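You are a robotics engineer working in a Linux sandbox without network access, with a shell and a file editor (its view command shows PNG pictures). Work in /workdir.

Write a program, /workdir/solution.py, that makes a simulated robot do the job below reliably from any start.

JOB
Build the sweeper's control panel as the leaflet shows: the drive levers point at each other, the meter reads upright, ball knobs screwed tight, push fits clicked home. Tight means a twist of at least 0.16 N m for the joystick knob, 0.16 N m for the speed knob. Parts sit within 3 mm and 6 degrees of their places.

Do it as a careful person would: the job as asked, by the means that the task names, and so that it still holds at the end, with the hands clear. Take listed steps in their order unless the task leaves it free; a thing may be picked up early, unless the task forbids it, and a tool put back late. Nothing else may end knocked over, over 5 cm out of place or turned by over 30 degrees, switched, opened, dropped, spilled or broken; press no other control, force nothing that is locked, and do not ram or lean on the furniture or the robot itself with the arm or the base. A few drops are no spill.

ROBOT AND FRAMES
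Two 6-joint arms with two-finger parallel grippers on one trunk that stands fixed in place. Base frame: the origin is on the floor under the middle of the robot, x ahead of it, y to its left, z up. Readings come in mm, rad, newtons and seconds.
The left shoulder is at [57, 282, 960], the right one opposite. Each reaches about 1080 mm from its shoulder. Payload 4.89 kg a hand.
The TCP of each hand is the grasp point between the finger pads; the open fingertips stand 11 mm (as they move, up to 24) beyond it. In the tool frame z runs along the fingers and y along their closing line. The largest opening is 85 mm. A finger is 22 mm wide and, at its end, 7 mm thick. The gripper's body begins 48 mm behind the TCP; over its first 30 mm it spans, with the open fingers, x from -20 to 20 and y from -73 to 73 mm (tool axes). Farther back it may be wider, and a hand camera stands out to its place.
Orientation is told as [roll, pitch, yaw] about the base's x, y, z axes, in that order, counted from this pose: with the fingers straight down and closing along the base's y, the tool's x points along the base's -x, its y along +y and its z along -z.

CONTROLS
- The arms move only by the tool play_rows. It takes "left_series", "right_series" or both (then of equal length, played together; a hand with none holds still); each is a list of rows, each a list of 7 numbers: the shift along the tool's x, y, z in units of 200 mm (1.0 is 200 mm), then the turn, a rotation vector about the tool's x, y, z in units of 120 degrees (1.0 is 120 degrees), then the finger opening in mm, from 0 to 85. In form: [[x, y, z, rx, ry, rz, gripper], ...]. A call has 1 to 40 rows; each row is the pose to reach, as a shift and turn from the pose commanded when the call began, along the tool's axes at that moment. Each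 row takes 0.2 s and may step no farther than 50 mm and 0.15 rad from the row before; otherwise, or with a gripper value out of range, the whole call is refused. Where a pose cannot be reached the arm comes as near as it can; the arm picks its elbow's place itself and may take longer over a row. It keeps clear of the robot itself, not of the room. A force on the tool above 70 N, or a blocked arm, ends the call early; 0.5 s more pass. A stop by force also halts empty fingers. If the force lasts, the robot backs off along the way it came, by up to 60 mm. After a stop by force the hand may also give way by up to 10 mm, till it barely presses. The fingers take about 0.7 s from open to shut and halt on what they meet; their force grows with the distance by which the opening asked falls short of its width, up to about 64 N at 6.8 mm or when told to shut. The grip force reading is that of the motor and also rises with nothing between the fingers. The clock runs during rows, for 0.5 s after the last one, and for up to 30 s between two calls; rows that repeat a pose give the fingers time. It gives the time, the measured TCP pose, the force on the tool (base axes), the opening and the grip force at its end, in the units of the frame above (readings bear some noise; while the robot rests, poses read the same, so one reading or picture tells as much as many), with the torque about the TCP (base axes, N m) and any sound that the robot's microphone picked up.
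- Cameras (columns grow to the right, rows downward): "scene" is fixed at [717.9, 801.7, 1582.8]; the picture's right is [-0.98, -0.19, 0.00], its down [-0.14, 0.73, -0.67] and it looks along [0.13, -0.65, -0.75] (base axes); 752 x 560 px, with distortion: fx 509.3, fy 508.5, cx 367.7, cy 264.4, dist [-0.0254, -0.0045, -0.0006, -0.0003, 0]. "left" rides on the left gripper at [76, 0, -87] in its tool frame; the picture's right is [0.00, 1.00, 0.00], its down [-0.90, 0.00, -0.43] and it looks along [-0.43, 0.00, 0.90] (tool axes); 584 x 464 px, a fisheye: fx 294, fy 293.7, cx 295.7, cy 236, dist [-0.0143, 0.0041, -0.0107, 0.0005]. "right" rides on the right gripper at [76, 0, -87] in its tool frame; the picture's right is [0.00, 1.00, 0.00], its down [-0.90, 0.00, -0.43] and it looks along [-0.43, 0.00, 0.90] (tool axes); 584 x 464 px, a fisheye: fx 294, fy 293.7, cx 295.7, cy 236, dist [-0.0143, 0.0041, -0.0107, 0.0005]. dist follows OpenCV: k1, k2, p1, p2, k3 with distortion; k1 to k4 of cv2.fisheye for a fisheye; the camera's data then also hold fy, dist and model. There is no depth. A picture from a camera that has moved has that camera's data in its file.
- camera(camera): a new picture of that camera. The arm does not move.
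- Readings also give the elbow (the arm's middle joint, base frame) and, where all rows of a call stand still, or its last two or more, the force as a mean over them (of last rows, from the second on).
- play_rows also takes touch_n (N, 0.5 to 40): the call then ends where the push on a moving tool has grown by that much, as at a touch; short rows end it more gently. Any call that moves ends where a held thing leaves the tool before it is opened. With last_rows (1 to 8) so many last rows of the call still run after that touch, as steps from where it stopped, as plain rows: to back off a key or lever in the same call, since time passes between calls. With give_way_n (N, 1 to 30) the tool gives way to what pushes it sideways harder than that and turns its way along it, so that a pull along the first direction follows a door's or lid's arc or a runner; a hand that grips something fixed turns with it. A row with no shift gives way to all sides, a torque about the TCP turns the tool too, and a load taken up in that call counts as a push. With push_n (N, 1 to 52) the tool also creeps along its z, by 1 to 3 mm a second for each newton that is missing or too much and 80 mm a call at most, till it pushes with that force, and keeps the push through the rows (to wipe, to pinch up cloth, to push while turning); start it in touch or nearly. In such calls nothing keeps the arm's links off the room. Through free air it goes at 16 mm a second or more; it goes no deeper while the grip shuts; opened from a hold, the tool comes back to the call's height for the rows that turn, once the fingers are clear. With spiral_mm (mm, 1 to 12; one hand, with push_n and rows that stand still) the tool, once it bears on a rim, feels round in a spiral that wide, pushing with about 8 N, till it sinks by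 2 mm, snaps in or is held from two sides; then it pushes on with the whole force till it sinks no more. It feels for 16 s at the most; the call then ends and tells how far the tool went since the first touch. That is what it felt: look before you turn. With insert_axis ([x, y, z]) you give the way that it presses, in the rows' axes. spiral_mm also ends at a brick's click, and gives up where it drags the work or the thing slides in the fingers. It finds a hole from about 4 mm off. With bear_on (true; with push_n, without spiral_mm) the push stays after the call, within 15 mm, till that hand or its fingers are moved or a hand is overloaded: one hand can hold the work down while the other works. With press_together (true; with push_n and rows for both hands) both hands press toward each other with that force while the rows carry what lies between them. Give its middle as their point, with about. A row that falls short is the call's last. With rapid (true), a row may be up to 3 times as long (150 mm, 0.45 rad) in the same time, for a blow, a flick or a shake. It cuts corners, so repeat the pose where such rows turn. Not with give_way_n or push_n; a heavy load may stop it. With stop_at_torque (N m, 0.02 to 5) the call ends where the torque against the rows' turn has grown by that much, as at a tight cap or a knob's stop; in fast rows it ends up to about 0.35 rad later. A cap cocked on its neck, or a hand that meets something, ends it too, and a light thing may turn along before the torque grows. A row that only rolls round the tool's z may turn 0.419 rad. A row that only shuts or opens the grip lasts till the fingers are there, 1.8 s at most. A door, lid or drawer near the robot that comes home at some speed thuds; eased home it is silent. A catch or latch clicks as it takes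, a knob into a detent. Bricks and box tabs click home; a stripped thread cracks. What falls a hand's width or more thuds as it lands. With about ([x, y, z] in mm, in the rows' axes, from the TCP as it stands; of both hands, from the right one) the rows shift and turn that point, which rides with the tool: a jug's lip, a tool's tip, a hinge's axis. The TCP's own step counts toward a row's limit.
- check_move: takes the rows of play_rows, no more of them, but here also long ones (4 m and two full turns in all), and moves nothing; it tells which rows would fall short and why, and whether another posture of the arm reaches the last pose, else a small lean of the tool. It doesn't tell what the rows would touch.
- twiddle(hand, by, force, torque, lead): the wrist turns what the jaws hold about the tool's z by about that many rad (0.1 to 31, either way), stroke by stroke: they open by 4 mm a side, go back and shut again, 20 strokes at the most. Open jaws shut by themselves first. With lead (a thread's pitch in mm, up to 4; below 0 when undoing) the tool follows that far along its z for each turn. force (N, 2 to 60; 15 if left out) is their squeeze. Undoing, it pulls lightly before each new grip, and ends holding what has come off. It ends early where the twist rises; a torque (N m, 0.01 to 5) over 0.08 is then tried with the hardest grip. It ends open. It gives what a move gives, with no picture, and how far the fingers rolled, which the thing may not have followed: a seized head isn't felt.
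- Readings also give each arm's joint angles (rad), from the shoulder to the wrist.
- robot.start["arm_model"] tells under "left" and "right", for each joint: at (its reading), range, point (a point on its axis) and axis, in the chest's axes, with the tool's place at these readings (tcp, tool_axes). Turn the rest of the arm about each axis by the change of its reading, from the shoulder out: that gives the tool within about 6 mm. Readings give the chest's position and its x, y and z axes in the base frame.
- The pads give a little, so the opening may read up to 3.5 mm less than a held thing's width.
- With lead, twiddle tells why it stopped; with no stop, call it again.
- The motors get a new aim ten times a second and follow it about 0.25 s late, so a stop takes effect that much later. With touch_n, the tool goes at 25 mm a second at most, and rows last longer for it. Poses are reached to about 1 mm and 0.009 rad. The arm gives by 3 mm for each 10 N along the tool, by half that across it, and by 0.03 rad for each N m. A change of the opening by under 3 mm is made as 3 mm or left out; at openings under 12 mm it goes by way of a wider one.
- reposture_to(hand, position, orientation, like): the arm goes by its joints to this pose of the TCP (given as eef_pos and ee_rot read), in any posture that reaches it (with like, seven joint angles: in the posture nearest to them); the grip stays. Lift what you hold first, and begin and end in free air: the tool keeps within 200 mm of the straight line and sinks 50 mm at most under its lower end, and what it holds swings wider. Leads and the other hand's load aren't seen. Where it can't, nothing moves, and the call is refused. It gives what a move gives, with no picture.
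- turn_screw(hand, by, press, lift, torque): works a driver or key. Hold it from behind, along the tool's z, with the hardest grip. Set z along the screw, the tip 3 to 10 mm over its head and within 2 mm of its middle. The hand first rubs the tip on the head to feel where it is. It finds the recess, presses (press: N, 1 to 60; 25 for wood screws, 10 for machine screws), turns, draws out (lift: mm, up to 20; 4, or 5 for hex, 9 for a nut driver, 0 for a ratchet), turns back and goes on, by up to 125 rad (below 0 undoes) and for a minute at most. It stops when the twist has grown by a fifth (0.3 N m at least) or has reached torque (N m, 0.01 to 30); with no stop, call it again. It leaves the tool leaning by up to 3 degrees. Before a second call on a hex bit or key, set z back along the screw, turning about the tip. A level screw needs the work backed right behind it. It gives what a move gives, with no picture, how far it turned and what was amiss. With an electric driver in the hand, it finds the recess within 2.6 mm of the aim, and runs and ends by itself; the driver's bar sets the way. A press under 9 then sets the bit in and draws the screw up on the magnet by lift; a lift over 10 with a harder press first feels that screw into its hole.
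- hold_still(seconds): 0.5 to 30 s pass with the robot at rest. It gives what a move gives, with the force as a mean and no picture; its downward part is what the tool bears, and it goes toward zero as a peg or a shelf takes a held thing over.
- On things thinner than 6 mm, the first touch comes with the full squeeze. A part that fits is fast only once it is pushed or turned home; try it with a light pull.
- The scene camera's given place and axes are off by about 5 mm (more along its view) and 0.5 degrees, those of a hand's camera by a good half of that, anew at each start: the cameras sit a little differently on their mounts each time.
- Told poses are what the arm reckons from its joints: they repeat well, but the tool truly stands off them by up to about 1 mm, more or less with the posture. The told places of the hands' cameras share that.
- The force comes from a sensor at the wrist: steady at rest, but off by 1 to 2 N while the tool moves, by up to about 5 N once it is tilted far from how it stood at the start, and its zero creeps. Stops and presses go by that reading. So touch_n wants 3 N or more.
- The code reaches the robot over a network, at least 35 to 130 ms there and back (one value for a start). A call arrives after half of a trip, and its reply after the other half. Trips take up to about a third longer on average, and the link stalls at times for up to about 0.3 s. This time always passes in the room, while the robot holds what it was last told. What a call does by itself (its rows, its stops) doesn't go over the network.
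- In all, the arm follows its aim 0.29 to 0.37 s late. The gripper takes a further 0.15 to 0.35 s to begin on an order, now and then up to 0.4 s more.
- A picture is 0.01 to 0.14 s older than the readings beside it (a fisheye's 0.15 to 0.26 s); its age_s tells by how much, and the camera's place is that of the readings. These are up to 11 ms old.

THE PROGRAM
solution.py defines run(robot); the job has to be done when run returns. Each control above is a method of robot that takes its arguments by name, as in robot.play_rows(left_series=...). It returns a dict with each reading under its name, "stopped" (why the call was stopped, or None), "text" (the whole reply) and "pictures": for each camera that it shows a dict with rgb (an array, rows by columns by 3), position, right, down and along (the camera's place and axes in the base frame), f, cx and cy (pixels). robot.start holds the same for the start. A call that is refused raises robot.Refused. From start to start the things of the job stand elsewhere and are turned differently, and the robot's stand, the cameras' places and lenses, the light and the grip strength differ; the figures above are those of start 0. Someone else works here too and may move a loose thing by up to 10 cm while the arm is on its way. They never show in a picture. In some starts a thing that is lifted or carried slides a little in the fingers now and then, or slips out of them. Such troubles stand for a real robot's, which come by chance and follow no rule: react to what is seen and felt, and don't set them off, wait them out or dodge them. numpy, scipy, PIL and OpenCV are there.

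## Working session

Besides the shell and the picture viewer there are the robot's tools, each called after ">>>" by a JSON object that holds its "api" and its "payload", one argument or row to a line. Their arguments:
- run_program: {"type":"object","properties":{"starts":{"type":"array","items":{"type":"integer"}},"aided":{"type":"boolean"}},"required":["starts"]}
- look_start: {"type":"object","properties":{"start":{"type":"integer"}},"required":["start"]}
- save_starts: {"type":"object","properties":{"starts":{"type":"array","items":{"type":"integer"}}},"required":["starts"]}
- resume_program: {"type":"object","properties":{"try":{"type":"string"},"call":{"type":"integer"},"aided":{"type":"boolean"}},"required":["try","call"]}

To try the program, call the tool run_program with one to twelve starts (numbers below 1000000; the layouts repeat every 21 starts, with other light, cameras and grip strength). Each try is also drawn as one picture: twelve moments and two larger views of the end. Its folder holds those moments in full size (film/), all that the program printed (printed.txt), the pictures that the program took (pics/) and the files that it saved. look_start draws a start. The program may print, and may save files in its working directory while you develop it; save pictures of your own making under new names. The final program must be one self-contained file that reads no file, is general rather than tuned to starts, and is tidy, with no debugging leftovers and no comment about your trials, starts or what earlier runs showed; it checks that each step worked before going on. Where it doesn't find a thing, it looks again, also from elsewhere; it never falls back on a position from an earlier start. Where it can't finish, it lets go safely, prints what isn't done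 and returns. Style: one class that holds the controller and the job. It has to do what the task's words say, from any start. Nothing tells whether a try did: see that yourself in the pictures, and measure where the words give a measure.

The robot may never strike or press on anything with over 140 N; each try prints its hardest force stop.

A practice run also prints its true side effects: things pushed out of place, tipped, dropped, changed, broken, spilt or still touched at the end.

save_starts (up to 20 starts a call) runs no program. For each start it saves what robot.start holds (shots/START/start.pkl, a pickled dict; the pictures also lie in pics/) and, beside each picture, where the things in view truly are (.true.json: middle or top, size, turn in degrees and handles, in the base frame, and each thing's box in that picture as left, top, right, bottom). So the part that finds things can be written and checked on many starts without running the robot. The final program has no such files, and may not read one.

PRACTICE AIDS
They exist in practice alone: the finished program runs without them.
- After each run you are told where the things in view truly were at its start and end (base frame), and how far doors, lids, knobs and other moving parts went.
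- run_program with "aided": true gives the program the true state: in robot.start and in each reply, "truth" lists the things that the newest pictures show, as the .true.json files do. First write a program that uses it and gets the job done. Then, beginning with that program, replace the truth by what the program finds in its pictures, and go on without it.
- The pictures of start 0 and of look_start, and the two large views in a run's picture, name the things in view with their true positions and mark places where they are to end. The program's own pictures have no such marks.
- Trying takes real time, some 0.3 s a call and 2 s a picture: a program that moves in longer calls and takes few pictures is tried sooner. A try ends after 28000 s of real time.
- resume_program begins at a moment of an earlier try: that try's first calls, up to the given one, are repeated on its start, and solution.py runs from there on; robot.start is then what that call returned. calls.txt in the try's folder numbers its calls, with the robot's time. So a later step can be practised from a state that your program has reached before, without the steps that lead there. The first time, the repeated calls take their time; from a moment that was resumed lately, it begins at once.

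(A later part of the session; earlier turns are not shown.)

```bash
cd /workdir/dev/src; cat 10_head.py 20_shapes.py
```

```text
"""Builds the sweeper's control panel in the order of the leaflet.

Lengths are in mm, poses are 4 x 4 matrices. A part's own frame has its origin under its foot, z up and
x along the panel's length once it is fitted. The panel's frame lies in the middle of its top, x to the
robot's right and y away from it.
"""
from functools import lru_cache, partial
from itertools import product
from types import SimpleNamespace as Record

import cv2
import numpy as np
from scipy.ndimage import gaussian_filter1d
from scipy.optimize import least_squares
from scipy.spatial import ConvexHull
from scipy.spatial.transform import Rotation

HANDS = ("left", "right")
SIDE = dict(left=1, right=-1)
OTHER = dict(left="right", right="left")
UP = np.array([0.0, 0.0, 1.0])
FINGERS_DOWN = np.diag([-1.0, 1.0, -1.0])
CAMERA = np.array([76.0, 0.0, -87.0])
BENCH_Z = 750.0
BENCH_CORNERS = (600.0, -700.0), (1380.0, 700.0)
PANEL_Z = 790.0
WALL_Y = -772.0
PICK_SLACK = 16.0
DROP_SLACK = 9.0
KNOB_TWIST = 0.26
TRIES = 10


# ---------------------------------------------------------------- geometry

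def unit(v):
    v = np.asarray(v, float)
    return v / np.maximum(np.linalg.norm(v, axis=-1, keepdims=True), 1e-12)


def turn(rotvec):
    return Rotation.from_rotvec(rotvec).as_matrix()


def rotvec_of(R):
    return Rotation.from_matrix(R[:3, :3]).as_rotvec()


def frame(p=(0, 0, 0), R=np.eye(3)):
    T = np.eye(4)
    T[:3, :3], T[:3, 3] = R, p
    return T


def upright(x, y, z, yaw=0.0):
    return frame((x, y, z), turn(UP * yaw))


def inverse(T):
    return frame(-T[:3, :3].T @ T[:3, 3], T[:3, :3].T)


def carry(T, points):
    return np.asarray(points, float) @ T[:3, :3].T + T[:3, 3]


def shifted(T, shift):
    return frame(T[:3, 3] + shift, T[:3, :3])


def spun(T, count):
    """A pose turned about its z to this many even steps."""
    return [T @ upright(0, 0, 0, 2 * np.pi * i / count) for i in range(count)]


def yaw_of(T):
    return np.arctan2(T[1, 0], T[0, 0])


def tilt_of(T):
    return np.degrees(np.arccos(np.clip(T[2, 2], -1, 1)))


def gap(A, B):
    """Distance (mm) and angle (degrees) between two poses."""
    return np.linalg.norm(A[:3, 3] - B[:3, 3]), np.degrees(np.linalg.norm(rotvec_of(inverse(A) @ B)))


def tool_at(p, yaw=0.0, pitch=0.0, roll=0.0):
    """A tool pose; the angles (degrees) are counted from fingers down, pitch leaning them away from the camera."""
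    return frame(p, Rotation.from_euler("yxz", [-pitch, roll, yaw], degrees=True).as_matrix() @ FINGERS_DOWN)


def gazing(point, heading, lean, distance):
    """A tool pose whose camera sees a point beside the fingers, looking at this lean (degrees) from straight down."""
    R = tool_at(point, heading, lean - 10)[:3, :3]
    return frame(point - distance * tool_at(point, heading, lean)[:3, 2] - R @ CAMERA, R)


def backed(T, distance):
    """A tool pose drawn back along its fingers."""
    return shifted(T, -distance * T[:3, 2])


# ---------------------------------------------------------------- shapes, as lists of convex solids

def solid(points, colour):
    hull = ConvexHull(points)
    _, first, face = np.unique(np.round(hull.equations, 3) + 0.0, axis=0, return_index=True, return_inverse=True)
    face = face.ravel()
    edges = [(np.delete(hull.simplices[i], k), (face[i], face[j]))
             for i, row in enumerate(hull.neighbors) for k, j in enumerate(row) if i < j and face[i] != face[j]]
    points = np.asarray(points, float)
    return Record(points=points[hull.vertices], planes=hull.equations[first], colour=colour,
                  ends=points[np.array([e[0] for e in edges])], sides=np.array([e[1] for e in edges]))


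def ring(radius, centre, axis=UP, sides=24):
    first = unit(np.cross([0.0, 1.0, 0.0], axis))
    angle = np.arange(sides)[:, None] * 2 * np.pi / sides
    radius = radius / (1 - (np.pi / sides) ** 2 / 3)
    return centre + radius * (np.cos(angle) * first + np.sin(angle) * np.cross(axis, first))


def lathe(colour, *profile, at=(0, 0)):
    """A convex body of revolution from pairs of height and radius."""
    return solid(np.vstack([ring(r, np.array([*at, z], float)) for z, r in profile]), colour)


def drum(colour, radius, low, high, at=(0, 0)):
    return lathe(colour, (low, radius), (high, radius), at=at)


def block(colour, length, width, low, high, at=(0, 0)):
    return solid([[at[0] + a * length / 2, at[1] + b * width / 2, z]
                  for a in (-1, 1) for b in (-1, 1) for z in (low, high)], colour)


def cushion(colour, length, width, low, high, rim):
    """A block whose edges are taken off by rim."""
    return solid(np.vstack([block(colour, length - 2 * a, width - 2 * b, low + c, high - c).points
                            for a, b, c in rim * (1 - np.eye(3))]), colour)


def ball(colour, radius, middle):
    heights = middle - radius * np.cos(np.linspace(np.arccos(middle / radius), np.pi - 0.1, 13))
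    return lathe(colour, *[(z, 1.004 * np.sqrt(radius ** 2 - (z - middle) ** 2)) for z in heights])


def tube(stations):
    """A black tube in the x-z plane through stations of x, z, heading (degrees from upright) and radius."""
    rings = [ring(r, np.array([x, 0.0, z]), np.array([np.sin(np.radians(a)), 0.0, np.cos(np.radians(a))]), 12)
             for x, z, a, r in stations]
    return [solid(np.vstack(pair), "black") for pair in zip(rings, rings[1:])]


def bend(x, z, size, radius, first):
    return [(x - size * np.cos(np.radians(a)), z + size * np.sin(np.radians(a)), a, radius)
            for a in first + np.array([0, 30, 60, 90])]


def hoop(span, height, size, radius):
    """A black handle on two bare pegs."""
    half, peg = span / 2, 29
    return tube([(-half, peg, 0, radius), *bend(size - half, height - size, size, radius, 0),
                 *bend(half - size, height - size, size, radius, 90), (half, peg, 180, radius)]) + [
        drum("mirror", radius - 0.3, 0, peg, (x, 0)) for x in (-half, half)]


def square_ring(colour, length, width, wall_x, wall_y, low, high, at=(0, 0)):
    return [piece for s in (-1, 1) for piece in (
        block(colour, wall_x, width, low, high, (at[0] + s * (length - wall_x) / 2, at[1])),
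        block(colour, length, wall_y, low, high, (at[0], at[1] + s * (width - wall_y) / 2)))]


def shape(*solids):
    starts = np.cumsum([0] + [len(s.planes) for s in solids])
    points, ends = np.vstack([s.points for s in solids]), np.vstack([s.ends for s in solids])
    middle = (points.min(0) + points.max(0)) / 2
    chance = np.random.default_rng(0)
    inside = [chance.dirichlet(np.full(len(s.points), 2 / len(s.points)), 400 // len(solids)) @ s.points for s in solids]
    skin = np.vstack([np.linspace(a, b, int(np.linalg.norm(b - a) / 8) + 2) for a, b in ends])
    return Record(solids=solids, points=points, ends=ends, samples=np.vstack(inside), floor=-np.inf, boxes=(),
                  skin=skin[np.unique(np.round(skin / 7), axis=0, return_index=True)[1]],
                  planes=np.vstack([s.planes for s in solids]), starts=starts[:-1],
                  sides=np.vstack([s.sides + start for s, start in zip(solids, starts)]),
                  owner=np.concatenate([np.full(len(s.ends), i) for i, s in enumerate(solids)]),
                  colours=np.array([s.colour for s in solids] + [""]),
                  middle=middle, low=points.min(0), high=points.max(0), size=np.ptp(points, axis=0).max())


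def sunk(body, depth):
    """A shape whose lower end is hidden."""
    return Record(**{**vars(body), "floor": depth})


def among(body, boxes):
    """A shape that these (shape, pose) pairs may hide."""
    return Record(**{**vars(body), "boxes": boxes})


def shining(body):
    """A shape whose mirroring faces count as seen."""
    return Record(**{**vars(body), "colours": np.where(body.colours == "mirror", "shiny", body.colours)})


def patches(body, count=180):
    """Points spread evenly over a shape's surface, with their normals and colours."""
    hulls = [ConvexHull(piece.points) for piece in body.solids]
    corners = np.vstack([hull.points[hull.simplices] for hull in hulls])
    normals = np.vstack([hull.equations[:, :3] for hull in hulls])
    colours = np.repeat(body.colours[:-1], [len(hull.simplices) for hull in hulls])
    area = np.linalg.norm(np.cross(corners[:, 1] - corners[:, 0], corners[:, 2] - corners[:, 0]), axis=1)
    chance = np.random.default_rng(0)
    face = chance.choice(len(area), 30 * count, p=area / area.sum())
    points = np.einsum("nk,nki->ni", chance.dirichlet(np.ones(3), len(face)), corners[face])
    away, chosen = np.where(distance_to(body, points + 0.03 * normals[face]) > 0, np.inf, 0), []
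    while len(chosen) < count:
        chosen.append(away.argmax())
        away = np.minimum(away, np.linalg.norm(points - points[chosen[-1]], axis=1))
    return Record(points=points[chosen], normals=normals[face[chosen]], colours=colours[face[chosen]])


def lying(down, middle, height=0.0):
    """The pose that turns a direction of a shape downward, with its middle at this height over the origin."""
    R = Rotation.align_vectors([-UP], [down])[0].as_matrix()
    return frame(height * UP - R @ middle, R)


def lies(body):
    """The different ways in which a shape rests on level ground, the lowest first."""
    faces, centre, found = ConvexHull(body.points).equations, body.samples.mean(0), {}
    for *down, offset in sorted(faces, key=lambda face: -face @ (*centre, 1)):
        down = np.array(down)
        if (faces[:, :3] @ (centre - (down @ centre + offset + 0.4) * down) + faces[:, 3]).max() < 0:
            height = -(down @ body.middle + offset)
            key = round(height / 4), round(3 * down[2]), round(down[1] * body.middle[0] / 60)
            found.setdefault(key, lying(down, body.middle, height))
    return list(found.values())


def group(members):
    """One shape made of several (shape, pose) pairs."""
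    return shape(*[solid(carry(T, piece.points), piece.colour) for body, T in members for piece in body.solids])


def first_hit(body, eye, rays):
    """For each ray the solid that it meets first (-1 for none), and how far away."""
    slope = (rays @ body.planes[:, :3].T).astype(np.float32)
    slope[np.abs(slope) < 1e-9] = 1e-9
    where = -(body.planes[:, :3] @ eye + body.planes[:, 3]).astype(np.float32) / slope
    enter = np.maximum.reduceat(np.where(slope < 0, where, -np.inf), body.starts, axis=1)
    leave = np.minimum.reduceat(np.where(slope > 0, where, np.inf), body.starts, axis=1)
    enter[(enter > leave) | (enter < 0)] = np.inf
    nearest = enter.min(1)
    return np.where(np.isfinite(nearest), enter.argmin(1), -1), nearest


def distance_to(body, points):
    """How far the points are from a shape, at the least; below zero inside it."""
    heights = points @ body.planes[:, :3].T + body.planes[:, 3]
    return np.maximum.reduceat(heights, body.starts, axis=1).min(1)


def fingertip(opening):
    """How far the fingertips stand beyond the TCP."""
    return np.sqrt(57.1 ** 2 - (opening / 2 - 4.9) ** 2) - 32.3


def gripper_hulls(opening):
    """Point sets in the tool's frame whose hulls cover the gripper as its camera sees it."""
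    tip, half = fingertip(opening), opening / 2

    def slab(x, low, high, z, side):
        return [[a * x, side * y, z] for a in (-1, 1) for y in (low, high)]

    hulls = [np.array(slab(16, -30, 30, -48, 1) + slab(38, -30, 30, -84, 1))]
    for s in (-1, 1):
        hulls.append(np.array(slab(11, half, half + 7.5, tip, s) + slab(11, half, half + 15, tip - 38, s)))
        hulls.append(np.array(slab(14, half + 3, half + 33, tip - 38, s) + slab(20, half + 1, half + 33, tip - 52, s)
                              + slab(20, 8 + half / 4, 68, tip - 78, s)))
    return hulls


def chain(start, end, radius, last_radius=None):
    """Spheres (x, y, z, radius) along a line."""
    count = int(np.linalg.norm(np.subtract(end, start)) / (1.2 * radius)) + 2
    return np.linspace([*start, radius], [*end, last_radius or radius], count)


@lru_cache
def gripper_spheres(opening):
    """Spheres in the tool's frame that fill the gripper and its camera; the finger pads come second."""
    tip, half, swing = fingertip(opening), opening / 2, 0.8 * (1 - opening / 85)
    joint = 30.6 + 31.7 * np.cos(swing - 0.12), -83 + 31.7 * np.sin(swing - 0.12)
    body = [chain((0, 0, -88), (0, 0, -200), 39), chain((80, -12, -102), (80, 12, -102), 30),
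            chain((45, 0, -115), (55, 0, -115), 22), chain((-38, -10, -102), (-38, 10, -102), 22)]
    pads = []
    for s in (-1, 1):
        pads += [chain((x, s * (half + 3.7), tip - 6), (x, s * (half + 6), tip - 33), 3.7, 6) for x in (-7.3, 0, 7.3)]
        for x in (-6, 6):
            corners = [(x, s * (half + 10), tip - 32), (x, s * (half + 25), tip - 51), (x, s * joint[0], joint[1]),
                       (x, s * 30, -83)]
            body += [chain(a, b, 8) for a, b in zip(corners, corners[1:])]
            body.append(chain((2 * x, s * (half + 8), tip - 45), (2 * x, s * 13, -77), 7))
    return np.vstack(body), np.vstack(pads)


def clearance(spheres, things):
    """The least room between spheres and (shape, pose) pairs, the bench or the wall, counted up to 30 mm."""
    least = min(30.0, (spheres[:, 1:3] - spheres[:, 3:] - (WALL_Y, BENCH_Z)).min())
    for body, T in things:
        local = (spheres[:, :3] - T[:3, 3]) @ T[:3, :3]
        outside = np.maximum(body.low - local, local - body.high).clip(0)
        bound = np.linalg.norm(outside, axis=1) - spheres[:, 3]
        near = bound < max(least, 0)
        if near.any():
            least = min(least, np.maximum(distance_to(body, local[near]) - spheres[near, 3],
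                                          np.where(outside[near].any(1), bound[near], -np.inf)).min())
    return least


def as_spheres(points, radius=0.0):
    return np.column_stack([points, np.full(len(points), radius)])


def placed(T, spheres):
    return np.column_stack([carry(T, spheres[:, :3]), spheres[:, 3]])
```

```bash
cd /workdir/dev/src; cat 30_models.py
```

```text
# ---------------------------------------------------------------- the things of the job

# For each colour the least and the most of its tints, and their slack.
COLOURS = {name: np.array(bounds, np.float32) for name, bounds in dict(
    black=((-4, -0.025, -0.025), (-1.05, 0.025, 0.025), (0.3, 0.04, 0.04)),
    bore=((-4, -0.03, -0.03), (-2.3, 0.03, 0.03), (0.3, 0.05, 0.05)),
    hole=((-4, -0.02, -0.02), (-0.7, 0.04, 0.04), (0.3, 0.05, 0.05)),
    slot=((-4, -0.02, -0.02), (-0.7, 0.04, 0.04), (0.3, 0.05, 0.05)),
    grey=((-0.3, -0.01, -0.01), (0.3, 0.01, 0.01), (0.4, 0.025, 0.025)),
    label=((0.3, -0.01, -0.01), (0.9, 0.01, 0.01), (0.15, 0.03, 0.03)),
    steel=((-0.8, -0.01, -0.01), (-0.25, 0.015, 0.02), (0.2, 0.03, 0.03)),
    metal=((-0.8, -0.015, -0.015), (0.9, 0.015, 0.02), (0.3, 0.025, 0.025)),
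    slate=((-0.75, -0.025, -0.035), (-0.2, 0, -0.008), (0.25, 0.02, 0.02)),
    shade=((-1.6, -0.025, -0.035), (-0.2, 0.02, 0.02), (0.25, 0.02, 0.02)),
    shiny=((-1.0, -0.015, -0.015), (1.0, 0.07, 0.08), (0.3, 0.025, 0.025)),
    white=((-0.1, -0.012, -0.012), (0.8, 0.015, 0.015), (0.3, 0.025, 0.025)),
    display=((0.1, -0.05, -0.01), (1.0, 0, 0.03), (0.3, 0.03, 0.03)),
    green=((-1.5, -0.6, 0.02), (0.6, -0.1, 0.4), (0.4, 0.04, 0.06)),
    blue=((-1.5, -0.25, -0.5), (0.4, 0, -0.09), (0.4, 0.06, 0.04)),
    red=((-1.8, 0.22, -0.08), (0.3, 0.8, 0.04), (0.4, 0.06, 0.04)),
    orange=((-1.4, 0.18, 0.09), (0.4, 0.45, 0.26), (0.4, 0.05, 0.03)),
    yellow=((-1.2, 0, 0.19), (0.6, 0.13, 0.55), (0.4, 0.05, 0.05)),
    brass=((-0.9, 0.025, 0.08), (-0.25, 0.06, 0.19), (0.4, 0.025, 0.03)),
    wood=((-0.9, 0.045, 0.045), (0.4, 0.11, 0.13), (0.4, 0.025, 0.025))).items()}
UNSEEN = ("mirror",)
FAINT = ("shiny", "metal", "white", "slate", "shade", "display", "brass")

SHAPES = dict(
    light=shape(block("black", 22, 38, 0, 22), block("black", 26.2, 44, 22, 31.2), block("green", 18.8, 34.4, 31.2, 35.3)),
    meter=shape(drum("black", 25.8, 0, 24), drum("black", 29.1, 24, 33.2), block("display", 38.6, 22.2, 33.2, 33.5),
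                block("red", 8, 4, 33.2, 33.4, (0, 22))),
    horn=shape(drum("black", 10.7, 0, 18), drum("mirror", 14, 18, 27), drum("blue", 10.4, 27, 31.2)),
    lock=shape(drum("mirror", 11.8, 0, 22), drum("mirror", 15.5, 22, 30.8), drum("metal", 15.5, 30.8, 31),
               block("slot", 7.6, 2.6, 31, 31.1)),
    outlet=shape(drum("black", 13.8, 0, 8), drum("mirror", 13.9, 8, 22), drum("black", 17.2, 22, 30),
                 drum("bore", 10.6, 30, 30.1)),
    key=shape(block("brass", 7.2, 2, 0, 15.5), cushion("orange", 23.7, 7.6, 15.5, 41.5, 1.8)),
    cover=shape(drum("shade", 9.5, 0, 9), drum("slate", 15, 9, 19)),
    boot=shape(lathe("black", (0, 26.9), (7.2, 26.9), (11, 19)), lathe("black", (11, 19), (16.3, 22.8), (20, 14.5)),
               lathe("black", (20, 14.5), (24.8, 17.8), (29.5, 11)), lathe("black", (29.5, 11), (37.6, 8.6))),
    seal=shape(*square_ring("black", 41.8, 57.6, 7.3, 9.3, 0, 10.5)),
    speed=shape(ball("white", 14.7, 12.5)),
    joystick=shape(ball("black", 16.8, 15.2)),
    brake=shape(block("red", 25, 16, 0, 20), cushion("red", 45, 16.5, 20, 34.2, 2.5)),
    broom=shape(drum("yellow", 10, 0, 14), drum("yellow", 15.7, 14, 23.5)),
    lever=shape(block("mirror", 16, 16, 0, 39.5),
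                *tube([(0, 39.5, 0, 10.3), *bend(32.4, 89.8, 32.4, 10.3, 0), (130, 122.2, 90, 10.3)]),
                lathe("black", (134, 7.4), (143, 13.2), (150.5, 14.9), (158.5, 13.2), (166.4, 7.4), at=(115, 0))),
    rest=shape(*hoop(104, 99.7, 31.2, 9.4)),
    bar=shape(*hoop(270, 118.7, 30.8, 10.3)))

HOLES = [(-240, 75, 26.4), (-170, 85, 11.3), (100, 85, 11.3), (-170, -85, 11.3), (100, -85, 11.3), (148, -85, 10),
         (252, -85, 10), (-105, -42, 14.4), (-35, -42, 12.4), (35, -42, 11.4)]
PANEL_TOP = shape(block("grey", 570, 240, -40, 0), block("label", 160, 40, 0, 0.05, (-35, 45)),
                  block("hole", 23.4, 39, 0, 0.05, (-245, -5)), *[drum("hole", r, 0, 0.05, (x, y)) for x, y, r in HOLES])
PANEL_BOX = shape(PANEL_TOP.solids[0])
PANEL_STEMS = shape(*[block("steel", 26, 38.5, 0, 5, (x, 0)) for x in (-170, 100)],
                    lathe("steel", (0, 13), (3, 13), (8, 6), at=(200, -10)), drum("steel", 5, 8, 84, (200, -10)),
                    drum("steel", 4, 84, 98, (200, -10)), drum("steel", 3.8, 0, 38, (165, 85)),
                    drum("steel", 3, 38, 52, (165, 85)), drum("steel", 3.2, 0, 30, (240, 85)),
                    block("steel", 14, 3.5, 0, 44, (-245, -90)))


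def holds(point, widths, depth, floor=-np.inf, pitches=(0, 4, 8, 12, 16, 20), rolls=(0,), cost=0.0):
    """Ways to grip a part at a point, as tool poses in its frame.

    widths tells the part's width for each yaw of the tool. The fingertips go up to depth beyond the point, but
    not below the floor.
    """
    found = []
    for (yaw, width), pitch, roll in product(widths.items(), {*pitches, *(-p for p in pitches)}, rolls):
        lean = np.radians(pitch)
        beyond = min(depth, (point[2] - floor - 11 * abs(np.sin(lean))) / np.cos(lean))
        if beyond > 1.5:
            found.append(Record(pose=backed(tool_at(point, yaw, pitch, roll), fingertip(width) - beyond), width=width,
                                point=point,
                                cost=cost + abs(pitch) * (1 if pitch > 0 else 1.3) + abs(roll) / 3))
    return found


def all_round(width):
    return dict.fromkeys(range(0, 360, 15), width)


def across(width, yaw=0):
    return {yaw: width, yaw + 180: width}


def thumbs(point, openings):
    """Ways to press on a part with the fingertips; openings tells their opening for each yaw of the tool."""
    return [Record(pose=backed(tool_at(point, yaw, pitch), fingertip(opening)), width=opening, cost=abs(pitch))
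            for (yaw, opening), pitch in product(openings.items(), (0, 4, -4, 8, -8, 12, -12, 18, -18, 25, -25))]


def flats(z, length, width):
    """Where a block can be pinched, as point, width, and a direction along (True) or across which the fingers close."""
    return [((0, 0, z), length, (1, 0, 0), True), ((0, 0, z), width, (0, 1, 0), True)]


def rounds(*levels):
    """The same for pairs of height and diameter of a round part."""
    return [((0, 0, z), width, (0, 0, 1), False) for z, width in levels]


PINCHES = dict(
    light=flats(26.6, 26.2, 44) + flats(11, 22, 38), meter=rounds((28.6, 58), (12, 51.6)),
    horn=rounds((22.5, 28), (9, 21.4)), lock=rounds((26.5, 31), (11, 23.6)), outlet=rounds((26, 34), (11, 27.6)),
    key=flats(31, 23.7, 7.6), cover=rounds((14, 30), (4.5, 19)), boot=rounds((4, 54), (16, 45), (25, 35)),
    seal=flats(5, 41.8, 57.6), speed=[((0, 0, 12.5), 29, (0, 0, 0), False)],
    joystick=[((0, 0, 15.2), 34, (0, 0, 0), False)], brake=flats(27, 45, 16) + flats(10, 25, 16),
    broom=rounds((19, 31), (7, 20)),
    lever=rounds((84, 20), (68, 20)) + [((x, 0, 122.2), 20, (1, 0, 0), False) for x in (45, 65)],
    rest=[((0, 0, 99.7), 18, (1, 0, 0), False)] + [((x, 0, 58), 18, (0, 0, 1), False) for x in (-52, 52)],
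    bar=[((x, 0, 118.7), 20, (1, 0, 0), False) for x in (0, -30, 30, -60, 60)]
    + [((x, 0, z), 20, (0, 0, 1), False) for x in (-135, 135) for z in (70, 42)])


def kind(name, level, grips, presses=(), fold=0, foot=0.0, hidden=0.0, soft=False):
    """A kind of part.

    level is the height of its outline as seen from above, fold in how many ways it fits (0 for any), foot how
    high over the bench it is supplied, and hidden how much of it is then out of sight.
    """
    return Record(name=name, body=SHAPES[name], level=level, holds=grips, pinches=PINCHES[name], presses=presses,
                  fold=fold, foot=foot, hidden=hidden, soft=soft, large=name in ("lever", "rest", "bar"),
                  ball=name in ("speed", "joystick"))


STEEP = (0, 5, 10, 15, 20, 25, 30, 35, 40, 45)
KINDS = {k.name: k for k in [
    kind("light", 33, holds((0, 0, 30), across(26, 90), 9, 23.3) + holds((0, 0, 30), across(44), 9, 23.3, cost=3),
         thumbs((0, 0, 35.3), across(0, 90) | across(0)), 2),
    kind("meter", 33, holds((0, 0, 32), all_round(58), 10, 25.5), thumbs((0, 0, 33.2), all_round(40)), 1),
    kind("horn", 31, holds((0, 0, 26), all_round(28), 9, 19.3), thumbs((0, 0, 31.2), all_round(0))),
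    kind("lock", 31, holds((0, 0, 30), all_round(31), 9, 23.5), thumbs((0, 0, 31), all_round(12)), 2),
    kind("outlet", 28, holds((0, 0, 29), all_round(34), 9, 23.5), thumbs((0, 0, 30), all_round(20))),
    kind("key", 32, holds((0, 0, 31), across(7.6), 12, 18, STEEP), thumbs((0, 0, 41.5), across(0, 90)), 2, 4, 15),
    kind("cover", 17, holds((0, 0, 18), all_round(30), 9, 10.3), thumbs((0, 0, 19), all_round(12))),
    kind("boot", 10, holds((0, 0, 4.5), all_round(54), 6, 1.5, (0, 4)), soft=True),
    kind("seal", 8, [hold for x in (-17.2, 17.2) for hold in holds((x, 0, 9), across(7.3, 90), 9, 3, (0, 4, 8))], fold=2),
    kind("speed", 12.5, holds((0, 0, 12.5), all_round(29), 8, 1.5, (0, 2, 4, 6, 8, 12))),
    kind("joystick", 15, holds((0, 0, 15), all_round(34), 9, 1.5, (0, 2, 4, 6, 8, 12))),
    kind("brake", 30, holds((0, 0, 27), across(16), 12, 5, STEEP) + holds((0, 0, 27), across(45, 90), 9, 5, STEEP, cost=12),
         thumbs((0, 0, 34.2), across(14, 90)), 2),
    kind("broom", 21, holds((0, 0, 19), all_round(31), 10, 3, STEEP[:6]), thumbs((0, 0, 23.5), all_round(12))),
    kind("lever", 120, holds((0, 0, 84), all_round(20), 14, 40, STEEP + (55, 65))
         + holds((1, 0, 98), across(20), 16, 40, STEEP, (-10, 0, 10), 4)
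         + holds((6, 0, 109), across(20), 16, 40, STEEP, (-20, -10, 0, 10, 20), 10), (), 1, 2.3, 38),
    kind("rest", 97, holds((0, 0, 99.7), across(18), 16, pitches=(0, 10, 20), rolls=range(-70, 71, 5)),
         thumbs((0, 0, 109), across(14, 90)), 2, 6, 35),
    kind("bar", 118, [hold for x in (0, -25, 25, -50, 50, -75, 75) for depth in (16, 10) for hold in
                      holds((x, 0, 118.7), across(20), depth, pitches=(0, 10, 20), rolls=range(-70, 71, 5),
                            cost=abs(x) / 5 + 16 - depth)], thumbs((0, 0, 129), across(14, 90)), 2, 6, 28)]}

# What stands in each rack, and the rack itself.
SAGGED = frame(R=turn([0, np.radians(2), 0]))
RACKS = dict(
    left=Record(members=[("lever", upright(0, 0, 2.3) @ SAGGED), ("lever", upright(0, 60, 2.3) @ SAGGED),
                    ("rest", upright(70.5, 120, 6))], body=shape(block("wood", 200, 174, 0, 40, (70, 60))), level=122),
    right=Record(members=[("bar", upright(0, 0, 6)), ("bar", upright(0, 70, 6))],
           body=shape(block("wood", 320, 130, 0, 32, (0, 35))), level=124))
KEY_BLOCK = shape(block("wood", 50, 50, 0, 18))


def place(pose, depth=0.0, free=0.0, rest=0.0, final=False, cost=0.0):
    """Where a part is to be put, for good or for the time being; see step."""
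    return Record(pose=pose, depth=depth, free=free, rest=rest, final=final, cost=cost)


def new_part(kind_of, pose):
    """A part as it is supplied. Its state is ready, held, fitted or lost; shunned lists tool poses that failed on it."""
    return Record(kind=kind_of, pose=pose, slot=pose, state="ready", step=None, shunned=[], setbacks=0)


def step(name, kind_name, fastening, x, y, z, depth, yaw=0.0, free=0.0):
    """A part's place on the panel; depth is the way from its first touch to its seat.

    free is the end of that way, which it slides by itself, and rest how far short of its seat the hand leaves
    off lowering it.
    """
    return Record(name=name, kind=KINDS[kind_name], fastening=fastening, place=upright(x, y, z, np.radians(yaw)),
                  depth=depth, free=free, rest=free + dict(click=1.4, screw=6.5, plain=0.0)[fastening])


LEAFLET = [
    step("light switch", "light", "click", -245, -5, -22, 22),
    step("meter", "meter", "click", -240, 75, -24, 24),
    step("horn button", "horn", "click", 35, -42, -18, 18),
    step("key switch", "lock", "click", -35, -42, -22, 22),
    step("power outlet", "outlet", "click", -105, -42, -22, 22),
    step("ignition key", "key", "click", -35, -42, -6, 15),
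    step("outlet cover", "cover", "click", -105, -42, 0, 9),
    step("joystick boot", "boot", "plain", 200, -10, 0, 98, free=42),
    step("left seal", "seal", "plain", -170, 0, 0, 7, free=3.5),
    step("right seal", "seal", "plain", 100, 0, 0, 7, free=3.5),
    step("speed knob", "speed", "screw", 165, 85, 40, 12),
    step("joystick knob", "joystick", "screw", 200, -10, 86, 12),
    step("brake handle", "brake", "click", -245, -90, 26, 18),
    step("broom knob", "broom", "click", 240, 85, 18, 12),
    step("right drive lever", "lever", "plain", 100, 0, -31, 38, 180),
    step("left drive lever", "lever", "plain", -170, 0, -31, 38),
    step("hand rest", "rest", "click", 200, -85, -28, 28),
    step("back grab bar", "bar", "click", -35, 85, -27, 27),
    step("front grab bar", "bar", "click", -35, -85, -27, 27)]
REVIEW_AFTER = "broom knob", "front grab bar"

# Viewpoints, as x, y toward the hand's side, z, yaw and pitch.
RACK_LOOKS = dict(left=[[(980, 440, 1020, 0, 20), (850, 430, 990)], [(900, 300, 1050, 20, 25), (880, 580, 1050, -15, 25)]],
                  right=[[(980, 230, 1000, 0, 30), (940, 430, 960, 0, 10)], [(900, 100, 1030, 0, 35), (900, 350, 1050, 0, 30)]])
SEARCH_SPOTS = [(x, y, 775) for x in (710, 940) for y in (-520, -260, 0, 260, 520)] + [(1130, -420, 775), (1050, 620, 775)]
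FREE_SPOTS = [(x, y, BENCH_Z) for x in (680, 740, 800, 860) for y in range(-520, 521, 40)]
CLOSE_LOOKS = dict(count=4, leans=(35, 45, 55, 25), distances=(170, 210, 260, 320))
BENCH_LOOKS = dict(left=[(740, 400, 920)], right=[(820, 500, 920), (740, 380, 920)])
```

```bash
cd /workdir/dev/src; cat 50_motion.py 55_planning.py
```

```text
class Trouble(Exception):
    """A step did not go as planned."""


class PanelBuilder:
    """The controller and the job."""

    def __init__(self, robot):
        self.robot = robot
        self.state = dict(robot.start)
        self.sounds = ""
        self.arms = {hand: self.read_arm(hand) for hand in HANDS}
        self.opening = {hand: 85.0 for hand in HANDS}
        self.mount = {hand: np.zeros(6) for hand in HANDS}
        self.white = {hand: np.full(3, 128.0) for hand in HANDS}
        self.panel = {hand: None for hand in HANDS}
        self.parts = []
        self.fixtures = {}
        self.held = {hand: None for hand in HANDS}

    # ------------------------------------------------------------ arm model

    def read_arm(self, hand):
        model = self.state["arm_model"][hand]
        chest = frame(self.state["chest position"], np.array(self.state["chest axes"]).T)
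        point, tcp = carry(chest, model["point"]), carry(chest, model["tcp"])
        axis = np.array(model["axis"]) @ chest[:3, :3].T
        along = chest[:3, :3] @ np.array(model["tool_axes"][2])
        hand_length = (tcp - point[5]) @ along
        wrist = tcp - hand_length * along
        links = [np.linalg.norm(np.cross(b - a, axis[1])) for a, b in ((point[1], point[3]), (point[3], point[4]))]
        return Record(base=point[0], offset=(wrist - point[0]) @ axis[1], links=links, hand=hand_length,
                      knuckle=np.linalg.norm(wrist - point[5]), twist=model["range"][6][1])

    def posture(self, hand, p, along):
        """Where the wrist lies for a TCP and a direction of the fingers, and how much reach is left."""
        arm = self.arms[hand]
        wrist = p - arm.hand * along
        d = wrist - arm.base
        bearing = np.arctan2(d[1], d[0]) - np.arcsin(np.clip(arm.offset / np.hypot(d[0], d[1]), -1, 1))
        ahead = np.array([np.cos(bearing), np.sin(bearing), 0.0])
        across = np.array([-ahead[1], ahead[0], 0.0])
        out = unit(np.cross(along, across))
        knuckle = wrist - arm.knuckle * out
        spare = sum(arm.links) - np.hypot((knuckle - arm.base) @ ahead, knuckle[2] - arm.base[2])
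        return Record(wrist=wrist, knuckle=knuckle, ahead=ahead, across=across, out=out,
                      side=np.cross(out, along), spare=spare)

    def forearm(self, hand, at):
        """The forearm's end and the elbow in a posture."""
        arm = self.arms[hand]
        end, (upper, lower) = at.knuckle - arm.offset * at.across, arm.links
        way, length = unit(end - arm.base), sum(arm.links) - at.spare
        along = (length ** 2 + upper ** 2 - lower ** 2) / (2 * length)
        return end, arm.base + along * way + np.sqrt(max(upper ** 2 - along ** 2, 0)) * np.cross(way, at.across)

    def twist_and_spare(self, hand, T):
        """The last joint's angle at a pose, and the reach that is left there."""
        at = self.posture(hand, T[:3, 3], T[:3, 2])
        return np.arctan2(-T[:3, 0] @ at.side, -T[:3, 0] @ at.out), at.spare

    def reaches(self, hand, T, spare=3.0):
        """Whether a hand gets to a pose with its wrist well away from its stops and from the forearm."""
        at, (twist, left) = self.posture(hand, T[:3, 3], T[:3, 2]), self.twist_and_spare(hand, T)
        ahead, outward, down = np.array([at.ahead, SIDE[hand] * at.across, -UP]) @ T[:3, 2]
        return (left >= spare and abs(twist) < (self.arms[hand].twist - 0.06 if ahead < 1.4 * down else 2.2)
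                and down >= max(-ahead / 1.2, 0) and -1.6 * down - ahead < outward < 0.95 * down + 0.3 * ahead)

    def pose_of(self, hand, p, along, twist):
        """The tool pose with this last joint's angle, drawn in as far as the arm's reach asks for."""
        along = unit(along)
        at = self.posture(hand, p, along)
        for _ in range(3):
            if at.spare < 1.9:
                p = p + (at.spare - 2) * at.ahead
                at = self.posture(hand, p, along)
        x = -np.cos(twist) * at.out - np.sin(twist) * at.side
        return frame(p, np.column_stack([x, np.cross(along, x), along]))

    def within_reach(self, hand, T):
        return self.pose_of(hand, T[:3, 3], T[:3, 2], self.twist_and_spare(hand, T)[0])

    # ------------------------------------------------------------ motion

    def tool(self, hand):
        R = Rotation.from_euler("xyz", self.state[hand + "_ee_rot"]).as_matrix() @ FINGERS_DOWN
        return frame(self.state[hand + "_eef_pos"], R)

    def width(self, hand):
        return self.state[hand + "_gripper_width"]

    def force(self, hand):
        return np.array(self.state[hand + "_ft_force"])

    def call(self, control, **arguments):
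        reply = getattr(self.robot, control)(**arguments)
        self.state.update(reply)
        self.sounds += " ".join(line for line in reply["text"].splitlines() if line.startswith("heard")) + " "
        return reply

    def play(self, hand, poses, opening=None, **options):
        """Plays one row for each pose; returns why the call was stopped, or None."""
        if opening is not None:
            self.opening[hand] = float(np.clip(opening, 0, 85))
        back = inverse(self.tool(hand))
        steps = [back @ T for T in poses]
        rows = [[*map(float, S[:3, 3] / 200), *map(float, rotvec_of(S) / np.radians(120)), self.opening[hand]]
                for S in steps]
        stopped = self.call("play_rows", **{hand + "_series": rows}, **options)["stopped"]
        part = self.held[hand]
        if part is not None and not self.gripping(hand):
            part.pose, part.state, self.held[hand] = self.pose_now(part), "lost", None
            raise Trouble("it slipped out of the fingers")
        return stopped

    def gripping(self, hand):
        return self.state[hand + "_grip_force"] > 4 and self.width(hand) > 3

    @staticmethod
    def line(A, B, step=40.0):
        """Poses from A (left out) to B, a row apart."""
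        distance, angle = gap(A, B)
        count = max(1, int(np.ceil(max(distance / step, angle / 7.5))))
        spin = rotvec_of(inverse(A) @ B)
        return [frame(A[:3, 3] + (B[:3, 3] - A[:3, 3]) * s, A[:3, :3] @ turn(spin * s))
                for s in np.arange(1, count + 1) / count]

    def sweep(self, hand, A, B, step=40.0):
        """Like line, but the last joint turns within its range."""
        twists = [self.twist_and_spare(hand, T)[0] for T in (A, B)]
        count = len(self.line(A, B, step))
        while True:
            path = [self.pose_of(hand, A[:3, 3] * (1 - s) + B[:3, 3] * s, A[:3, 2] * (1 - s) + B[:3, 2] * s,
                                 twists[0] * (1 - s) + twists[1] * s)
                    for s in np.linspace(0, 1, count + 1)]
            worst = max(gap(a, b)[1] for a, b in zip(path, path[1:]))
            if worst <= 7.5:
                return path
            count = int(np.ceil(count * worst / 7.4))

    def follow(self, hand, path, opening=None, rest=1):
        """Moves through free air along the poses, and makes sure that the last one is reached."""
        rows, last = [], self.tool(hand)
        for T in path:
            rows += self.line(last, T, 45.0 if self.held[hand] is None else 25.0)
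            last = T
        while rows:
            here, count = self.tool(hand), 1
            while count < min(len(rows), 36) and gap(here, rows[count])[1] < 165:
                count += 1
            chunk, rows = rows[:count], rows[count:]
            stopped = self.play(hand, self.line(here, chunk[0], 48.0) + chunk[1:] + chunk[-1:] * (0 if rows else rest),
                                opening)
            distance, angle = gap(self.tool(hand), chunk[-1])
            if stopped or distance > 15 or angle > 5:
                raise Trouble(f"the {hand} arm did not get through: {stopped or 'it fell short'}")

    def settle(self, hand, T, within=0.7):
        """Takes out what is left of a move's error."""
        for _ in range(2):
            distance, angle = gap(self.tool(hand), T)
            if distance < within and angle < 0.35:
                return
            self.follow(hand, [T])

    def grip(self, hand, opening, rows=3):
        return self.play(hand, [self.tool(hand)] * rows, opening)

    def slide(self, hand, T, touch=8.0):
        """Moves straight to a pose and stops at a touch; tells whether it got there."""
        path = self.line(self.tool(hand), T, 5.0)
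        for first in range(0, len(path), 38):
            chunk = path[first:first + 38]
            if self.play(hand, chunk + chunk[-1:], touch_n=touch):
                return False
        return True

    def push(self, hand, most, travel):
        """Presses down on what the hand touches, harder and harder, and eases off again.

        It ends at a click, at the force most, or where the hand has sunk by travel. Tells whether a click was heard.
        """
        start, zero, asked = self.tool(hand), self.force(hand)[2], 0.0
        give = (UP + start[2, 2] * start[:3, 2]) / 2
        while ("snap" not in self.sounds and self.force(hand)[2] - zero < most and asked < most + travel
               and start[2, 3] - self.tool(hand)[2, 3] < travel):
            more = 3.5 if asked else 9.0
            asked += more
            if self.play(hand, [shifted(self.tool(hand), -more * give)] * 4):
                return "snap" in self.sounds
        if asked:
            self.play(hand, [shifted(start, asked * give + 2 * (self.tool(hand) - start)[:3, 3])] * 3)
        return "snap" in self.sounds

    # ------------------------------------------------------------ planning

    def boxes(self, hand):
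        """The panel, the racks and the key's block, as (shape, pose) pairs."""
        return [(PANEL_BOX, self.panel[hand]), *self.fixtures.values()]

    def obstacles(self, hand, but=None):
        """Everything that is known to stand on the bench."""
        panel = self.panel[hand]
        return [*([] if panel is None else [(PANEL_BOX, panel), (PANEL_STEMS, panel)]), *self.fixtures.values(),
                *((part.kind.body, part.pose) for part in self.parts if part is not but and part.state in ("ready", "fitted"))]

    def hand_spheres(self, hand, T, opening):
        """Spheres that fill the gripper, the wrist and the forearm."""
        at = self.posture(hand, T[:3, 3], T[:3, 2])
        end, elbow = self.forearm(hand, at)
        return np.vstack([placed(T, np.vstack(gripper_spheres(round(opening)))),
                          chain(at.wrist + 45 * T[:3, 2], at.wrist, 48), chain(at.wrist, at.knuckle, 52),
                          chain(at.knuckle, end, 52), chain(end, elbow, 50)])

    def room_at(self, hand, T, opening, things):
        """The room round the hand at a pose, and round what it holds."""
        spheres, part = self.hand_spheres(hand, T, opening), self.held[hand]
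        if part is not None:
            spheres = np.vstack([spheres, as_spheres(carry(T @ part.in_hand, part.kind.body.skin), 1.0)])
        return clearance(spheres, things)

    def route(self, hand, B, opening):
        """The lowest free way to a pose, on the first part of which the fingers go to an opening."""
        A, things, width = self.tool(hand), self.obstacles(hand), self.width(hand)
        ends = [(A, self.room_at(hand, A, width, things)), (B, self.room_at(hand, B, max(opening, 0), things))]
        best = -15, None
        for rise in (-np.inf, 0, 20, 40, 60, 90, 120, 160, 200):
            height = max(A[2, 3], B[2, 3]) + rise
            corners = [A, *(self.within_reach(hand, shifted(T, UP * max(height - T[2, 3], 0))) for T in (A, B)), B]
            legs = [(P, Q) for P, Q in zip(corners, corners[1:]) if max(gap(P, Q)) > 0.5]
            margin = 0.0
            for index, T in enumerate(T for P, Q in legs for T in self.sweep(hand, P, Q, 12.0)):
                room = self.room_at(hand, T, max(opening, width * (index < 16)) if index > 1 else width, things)
                wanted, needed = (min(most, *(there - 1.5 + slope * gap(T, end)[0] for end, there in ends))
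                                  for most, slope in ((18, 0.25), (3, 0.02)))
                margin = min(margin, room - wanted if room > needed else -np.inf)
                if margin <= best[0]:
                    break
            if margin > best[0]:
                best = margin, [T for P, Q in legs for T in self.sweep(hand, P, Q)[1:]] + [B]
            if margin >= 0:
                break
        return best[1]

    def travel(self, hand, T, opening=None):
        """Moves to a pose by a free way; where the room is short, the fingers move only once the hand is there."""
        width = self.width(hand)
        for on_the_way in [opening, None] if opening is not None else [None]:
            path = self.route(hand, T, width if on_the_way is None else min(on_the_way, 85))
            if path is not None:
                self.follow(hand, path, on_the_way)
                if on_the_way != opening:
                    self.grip(hand, opening)
                return
        raise Trouble(f"there is no free way for the {hand} hand")

    @staticmethod
    def standoff(kind, hold):
        """How far from a hold the hand must draw back for the fingertips to be clear of the part."""
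        skin = carry(inverse(hold.pose), kind.body.skin)
        beside = (np.abs(skin[:, 0]) < 22) & (np.abs(skin[:, 1]) < hold.width / 2 + 20)
        return fingertip(hold.width) - skin[beside, 2].min() + 14

    def room_to_grip(self, hand, part, hold, pose, slack):
        """The least room round the fingers on their way to a part at a pose, when they are open by slack."""
        T, things = pose @ hold.pose, self.obstacles(hand, part)
        opening, distance = min(hold.width + slack, 85), self.standoff(part.kind, hold)
        corners = carry(T, list(product((-11, 11), (-hold.width / 2, hold.width / 2), (fingertip(hold.width),))))
        if clearance(as_spheres(corners), self.boxes(hand)) < 0.7:
            return 0.0
        rises, room = (0, 15, 30, 50, 75, 100, 130), np.inf
        for X, width in ([(backed(T, share * distance), opening) for share in (0, 0.35, 0.7)]
                         + [(shifted(backed(T, distance), UP * rise), opening) for rise in rises]
                         + [(shifted(T, UP * rise), hold.width) for rise in rises]):
            room = min(room, clearance(self.hand_spheres(hand, X, width), things))
            if room < 0:
                break
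        return room

    @staticmethod
    def suits(kind, hold):
        """Whether only the pads touch the part in this hold, and the open fingers get to it."""
        itself = [(kind.body, frame(UP * 1000))]
        T, opening = shifted(hold.pose, UP * 1000), round(min(hold.width + PICK_SLACK, 85))
        body, pads = gripper_spheres(round(hold.width))
        wide = np.vstack(gripper_spheres(opening))
        return (clearance(placed(T, body), itself) > 1 and clearance(placed(T, pads), itself) > -1.5
                and all(clearance(placed(backed(T, d), wide), itself) > 3 for d in (0, 12, 24, 36, 48)))

    def pinches(self, part):
        """Ways to pinch a part however it lies, with the fingertips clear of the ground."""
        kind, found, ground = part.kind, {}, relief(self.boxes(HANDS[0]))
        rolls = (0, -25, 25, -50, 50) if kind.large else (0,)
        for (point, width, axis, along), yaw, roll in product(kind.pinches, range(0, 360, 15), rolls):
            middle, axis, level = carry(part.pose, point), part.pose[:3, :3] @ axis, tool_at(UP, yaw, 0, roll)[:3, 1]
            closing = axis * (axis @ level) if along else level - axis * (axis @ level)
            if np.linalg.norm(closing) < 0.8:
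                continue
            y = unit(closing)
            key = point, width, (np.round(y * 8) + 0.0).tobytes()
            if key in found:
                continue
            found[key], down = [], unit(y * y[2] - UP)
            for pitch, share in product(np.radians(np.arange(-60, 61, 10)), (1, 0.6)):
                z = turn(pitch * y) @ down
                R, tip, wide = np.column_stack([np.cross(y, z), y, z]), fingertip(width), (width + PICK_SLACK) / 2 + 7.5
                corners = np.array(list(product((-11, 11), (-wide, -width / 2, width / 2, wide), (0,)))) @ R.T + middle
                free = (corners[:, 2] - ground(corners)).min() + 11 * abs(R[2, 0]) - 1.5
                aside = min(11, share * free / (2 * abs(R[2, 0]) + 1e-6))
                beyond = min(share * (16 if kind.large else 10), (share * free - aside * abs(R[2, 0])) / -R[2, 2])
                if beyond > 1.3 and aside > 2.5:
                    T = frame(middle + R @ (np.sign(R[2, 0]) * (11 - aside), 0, beyond - tip), R)
                    cost = 25 * (1 + R[2, 2]) + 250 / (beyond * aside + 5) + np.hypot(*np.subtract(point, kind.body.middle)[:2]) / 8
                    found[key].append(Record(pose=inverse(part.pose) @ T, width=width, point=point, cost=cost))
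        return [hold for some in found.values() for hold in some]

    def way_out(self, part):
        """How far a part must be lifted to come free."""
        things, body = self.obstacles(HANDS[0], part), part.kind.body
        points = carry(part.pose, np.vstack([body.skin, body.samples]))
        for rise in range(10, 120, 5):
            if clearance(as_spheres(points + UP * rise), things) > 7:
                return rise
        return 45

    def goals(self, hand, step):
        """The places in which a step's part is as the leaflet shows it."""
        return [place(T, step.depth, step.free, step.rest, True)
                for T in spun(self.panel[hand] @ step.place, step.kind.fold or 24)]

    def free_spots(self, part):
        """A few spots of the bench with room for a part, and for a hand round it."""
        spots, chosen = np.array(FREE_SPOTS), []
        room = np.min([distance_to(body, carry(inverse(T), spots + 15 * UP))
                       for body, T in self.obstacles(HANDS[0], part)], axis=0)
        away = np.linalg.norm(spots - self.middle_of(part), axis=1)
        for spot in spots[np.argsort(away / 30 - np.minimum(room, 70 + part.kind.body.size / 2))]:
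            if len(chosen) < 3 and all(np.linalg.norm(spot - other) > 130 for other in chosen):
                chosen.append(spot)
        return chosen

    def vacant(self, part, places):
        """Those of the places in which a part meets nothing."""
        others = [(other.kind.body, other.pose) for other in self.parts if other is not part and other.state != "lost"]
        things = self.obstacles(HANDS[0], part)
        return [spot for spot in places if clearance(as_spheres(carry(spot.pose, part.kind.body.skin) + 12 * UP),
                                                     others if spot.depth else things) > 9]

    def slots(self, part):
        """The places in which a part stands in the rack or the block that it came in."""
        return self.vacant(part, [place(T, part.kind.hidden) for other in self.parts if other.kind is part.kind
                                  for T in spun(other.slot, 4 if part.kind.name == "lever" else 2)])

    def stands(self, part):
        """Places in which a part stands upright on the bench."""
        return self.vacant(part, [place(T) for spot in self.free_spots(part) for T in spun(frame(spot), 12)])

    def lays(self, part, hold, spots):
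        """Places in which a hold can leave a part on its side, best with its top toward the robot."""
        body, (_, closing, along) = part.kind.body, hold.pose[:3, :3].T
        down = np.array([0.0, 1.0, 0.0]) if part.kind.large or abs(closing[2]) > 0.9 else unit(np.cross(closing, UP))
        down *= np.sign(down @ along + 1e-9)
        lie = lying(down, body.middle, ((body.points - body.middle) @ down).max())
        poses = [T @ lie for spot in spots for T in spun(frame(spot), 12)]
        return self.vacant(part, [place(T, cost=12 * (1 + T[0, 2]) * (not part.kind.large)) for T in poses])

    def nests(self, part, hold):
        """Places in which a hold can leave a ball knob more upright than it is: it stays so in a hole of the panel."""
        kind, (_, closing, along), found = part.kind, hold.pose[:3, :3].T, []
        side = unit(np.cross(closing, UP))
        for angle in np.radians([30, 60, 90, 120]):
            down = np.cos(angle) * np.cross(closing, side) + np.sin(angle) * side * np.sign(side @ along)
            lie = lying(down, kind.level * UP)
            for x, y, radius in HOLES[3:7] if tilt_of(lie) < tilt_of(part.pose) - 25 else ():
                nest = carry(self.panel[HANDS[0]], (x, y, np.sqrt(kind.body.high[0] ** 2 - radius ** 2)))
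                found += [place(T @ lie, 8, cost=tilt_of(lie) / 2 + 8 * (T @ lie)[0, 2]) for T in spun(frame(nest), 8)]
        return found

    def twist_if_reached(self, hand, T, rise):
        """The last joint's angle (degrees) at a pose, or None unless the hand gets there and this far above it."""
        if all(self.reaches(hand, shifted(T, UP * z)) for z in (0, rise)):
            return np.degrees(self.twist_and_spare(hand, T)[0])
        return None

    def choose_place(self, hand, part, hold, places, twist, most=np.inf):
        """The cost and the best of the places for a part that comes in this hold, with this twist of the wrist."""
        options, best = [], (most, None)
        for spot in places:
            here = self.twist_if_reached(hand, spot.pose @ hold.pose, spot.depth + 12)
            if here is not None:
                flipped = spot.final and part.kind.fold == 2 and spot.pose[:3, 0] @ part.pose[:3, 0] < 0
                options.append((spot.cost + (abs(here) + abs(twist - here)) / 30 + 10 * flipped, spot))
        for cost, spot in sorted(options, key=lambda option: option[0]):
            if cost >= best[0]:
                break
            room = 2 * self.room_to_grip(hand, part, hold, shifted(spot.pose, UP * spot.free), DROP_SLACK)
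            cost += 4 * max(7 - room, 0)
            if room > 2 and cost < best[0]:
                best = cost, spot
        return best

    def choose_hold(self, part, grips, places):
        """The hand, the hold and the place that suit a part best; places(hand, hold) lists the latter."""
        options, best, rise = [], (np.inf, None), self.way_out(part)
        for (rank, hand), hold in product(enumerate(self.hands_for(self.middle_of(part))), grips):
            T = part.pose @ hold.pose
            twist = self.twist_if_reached(hand, T, rise - 5)
            if twist is not None:
                shunned = sum(distance < 8 and angle < 14 for distance, angle in (gap(T, other) for other in part.shunned))
                options.append((hold.cost + abs(twist) / 30 + 15 * rank + 40 * shunned, hand, hold, twist))
        for cost, hand, hold, twist in sorted(options, key=lambda option: option[0]):
            if cost >= best[0]:
                break
            room = self.room_to_grip(hand, part, hold, part.pose, PICK_SLACK)
            cost += 4 * max(7 - room, 0)
            if room > 2 and cost < best[0] and self.suits(part.kind, hold):
                more, spot = self.choose_place(hand, part, hold, places(hand, hold), twist, best[0] - cost)
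                if spot is not None:
                    best = cost + more, Record(hand=hand, hold=hold, place=spot, cost=cost + more)
        return best[1]

    def plan_for(self, part, step):
        """How to bring a part to its place, or else into a better pose for that."""
        kind, goals = part.kind, {hand: self.goals(hand, step) for hand in HANDS}
        if kind.large or tilt_of(part.pose) < 12:
            plan = self.choose_hold(part, kind.holds, lambda hand, hold: goals[hand])
            if plan is not None:
                return plan
        topples, spots = kind.name in ("key", "lever"), self.free_spots(part)
        grips, stands = self.pinches(part), self.slots(part) if topples else self.stands(part)
        ways = [lambda hand, hold: goals[hand]] * (topples or part.step is not None) + [
            lambda hand, hold: stands,
            lambda hand, hold: self.nests(part, hold) if kind.ball else self.lays(part, hold, spots)]
        for places in ways:
            plan = self.choose_hold(part, grips, places)
            if plan is not None:
                return plan
        raise Trouble("no hold suits it as it lies")
```

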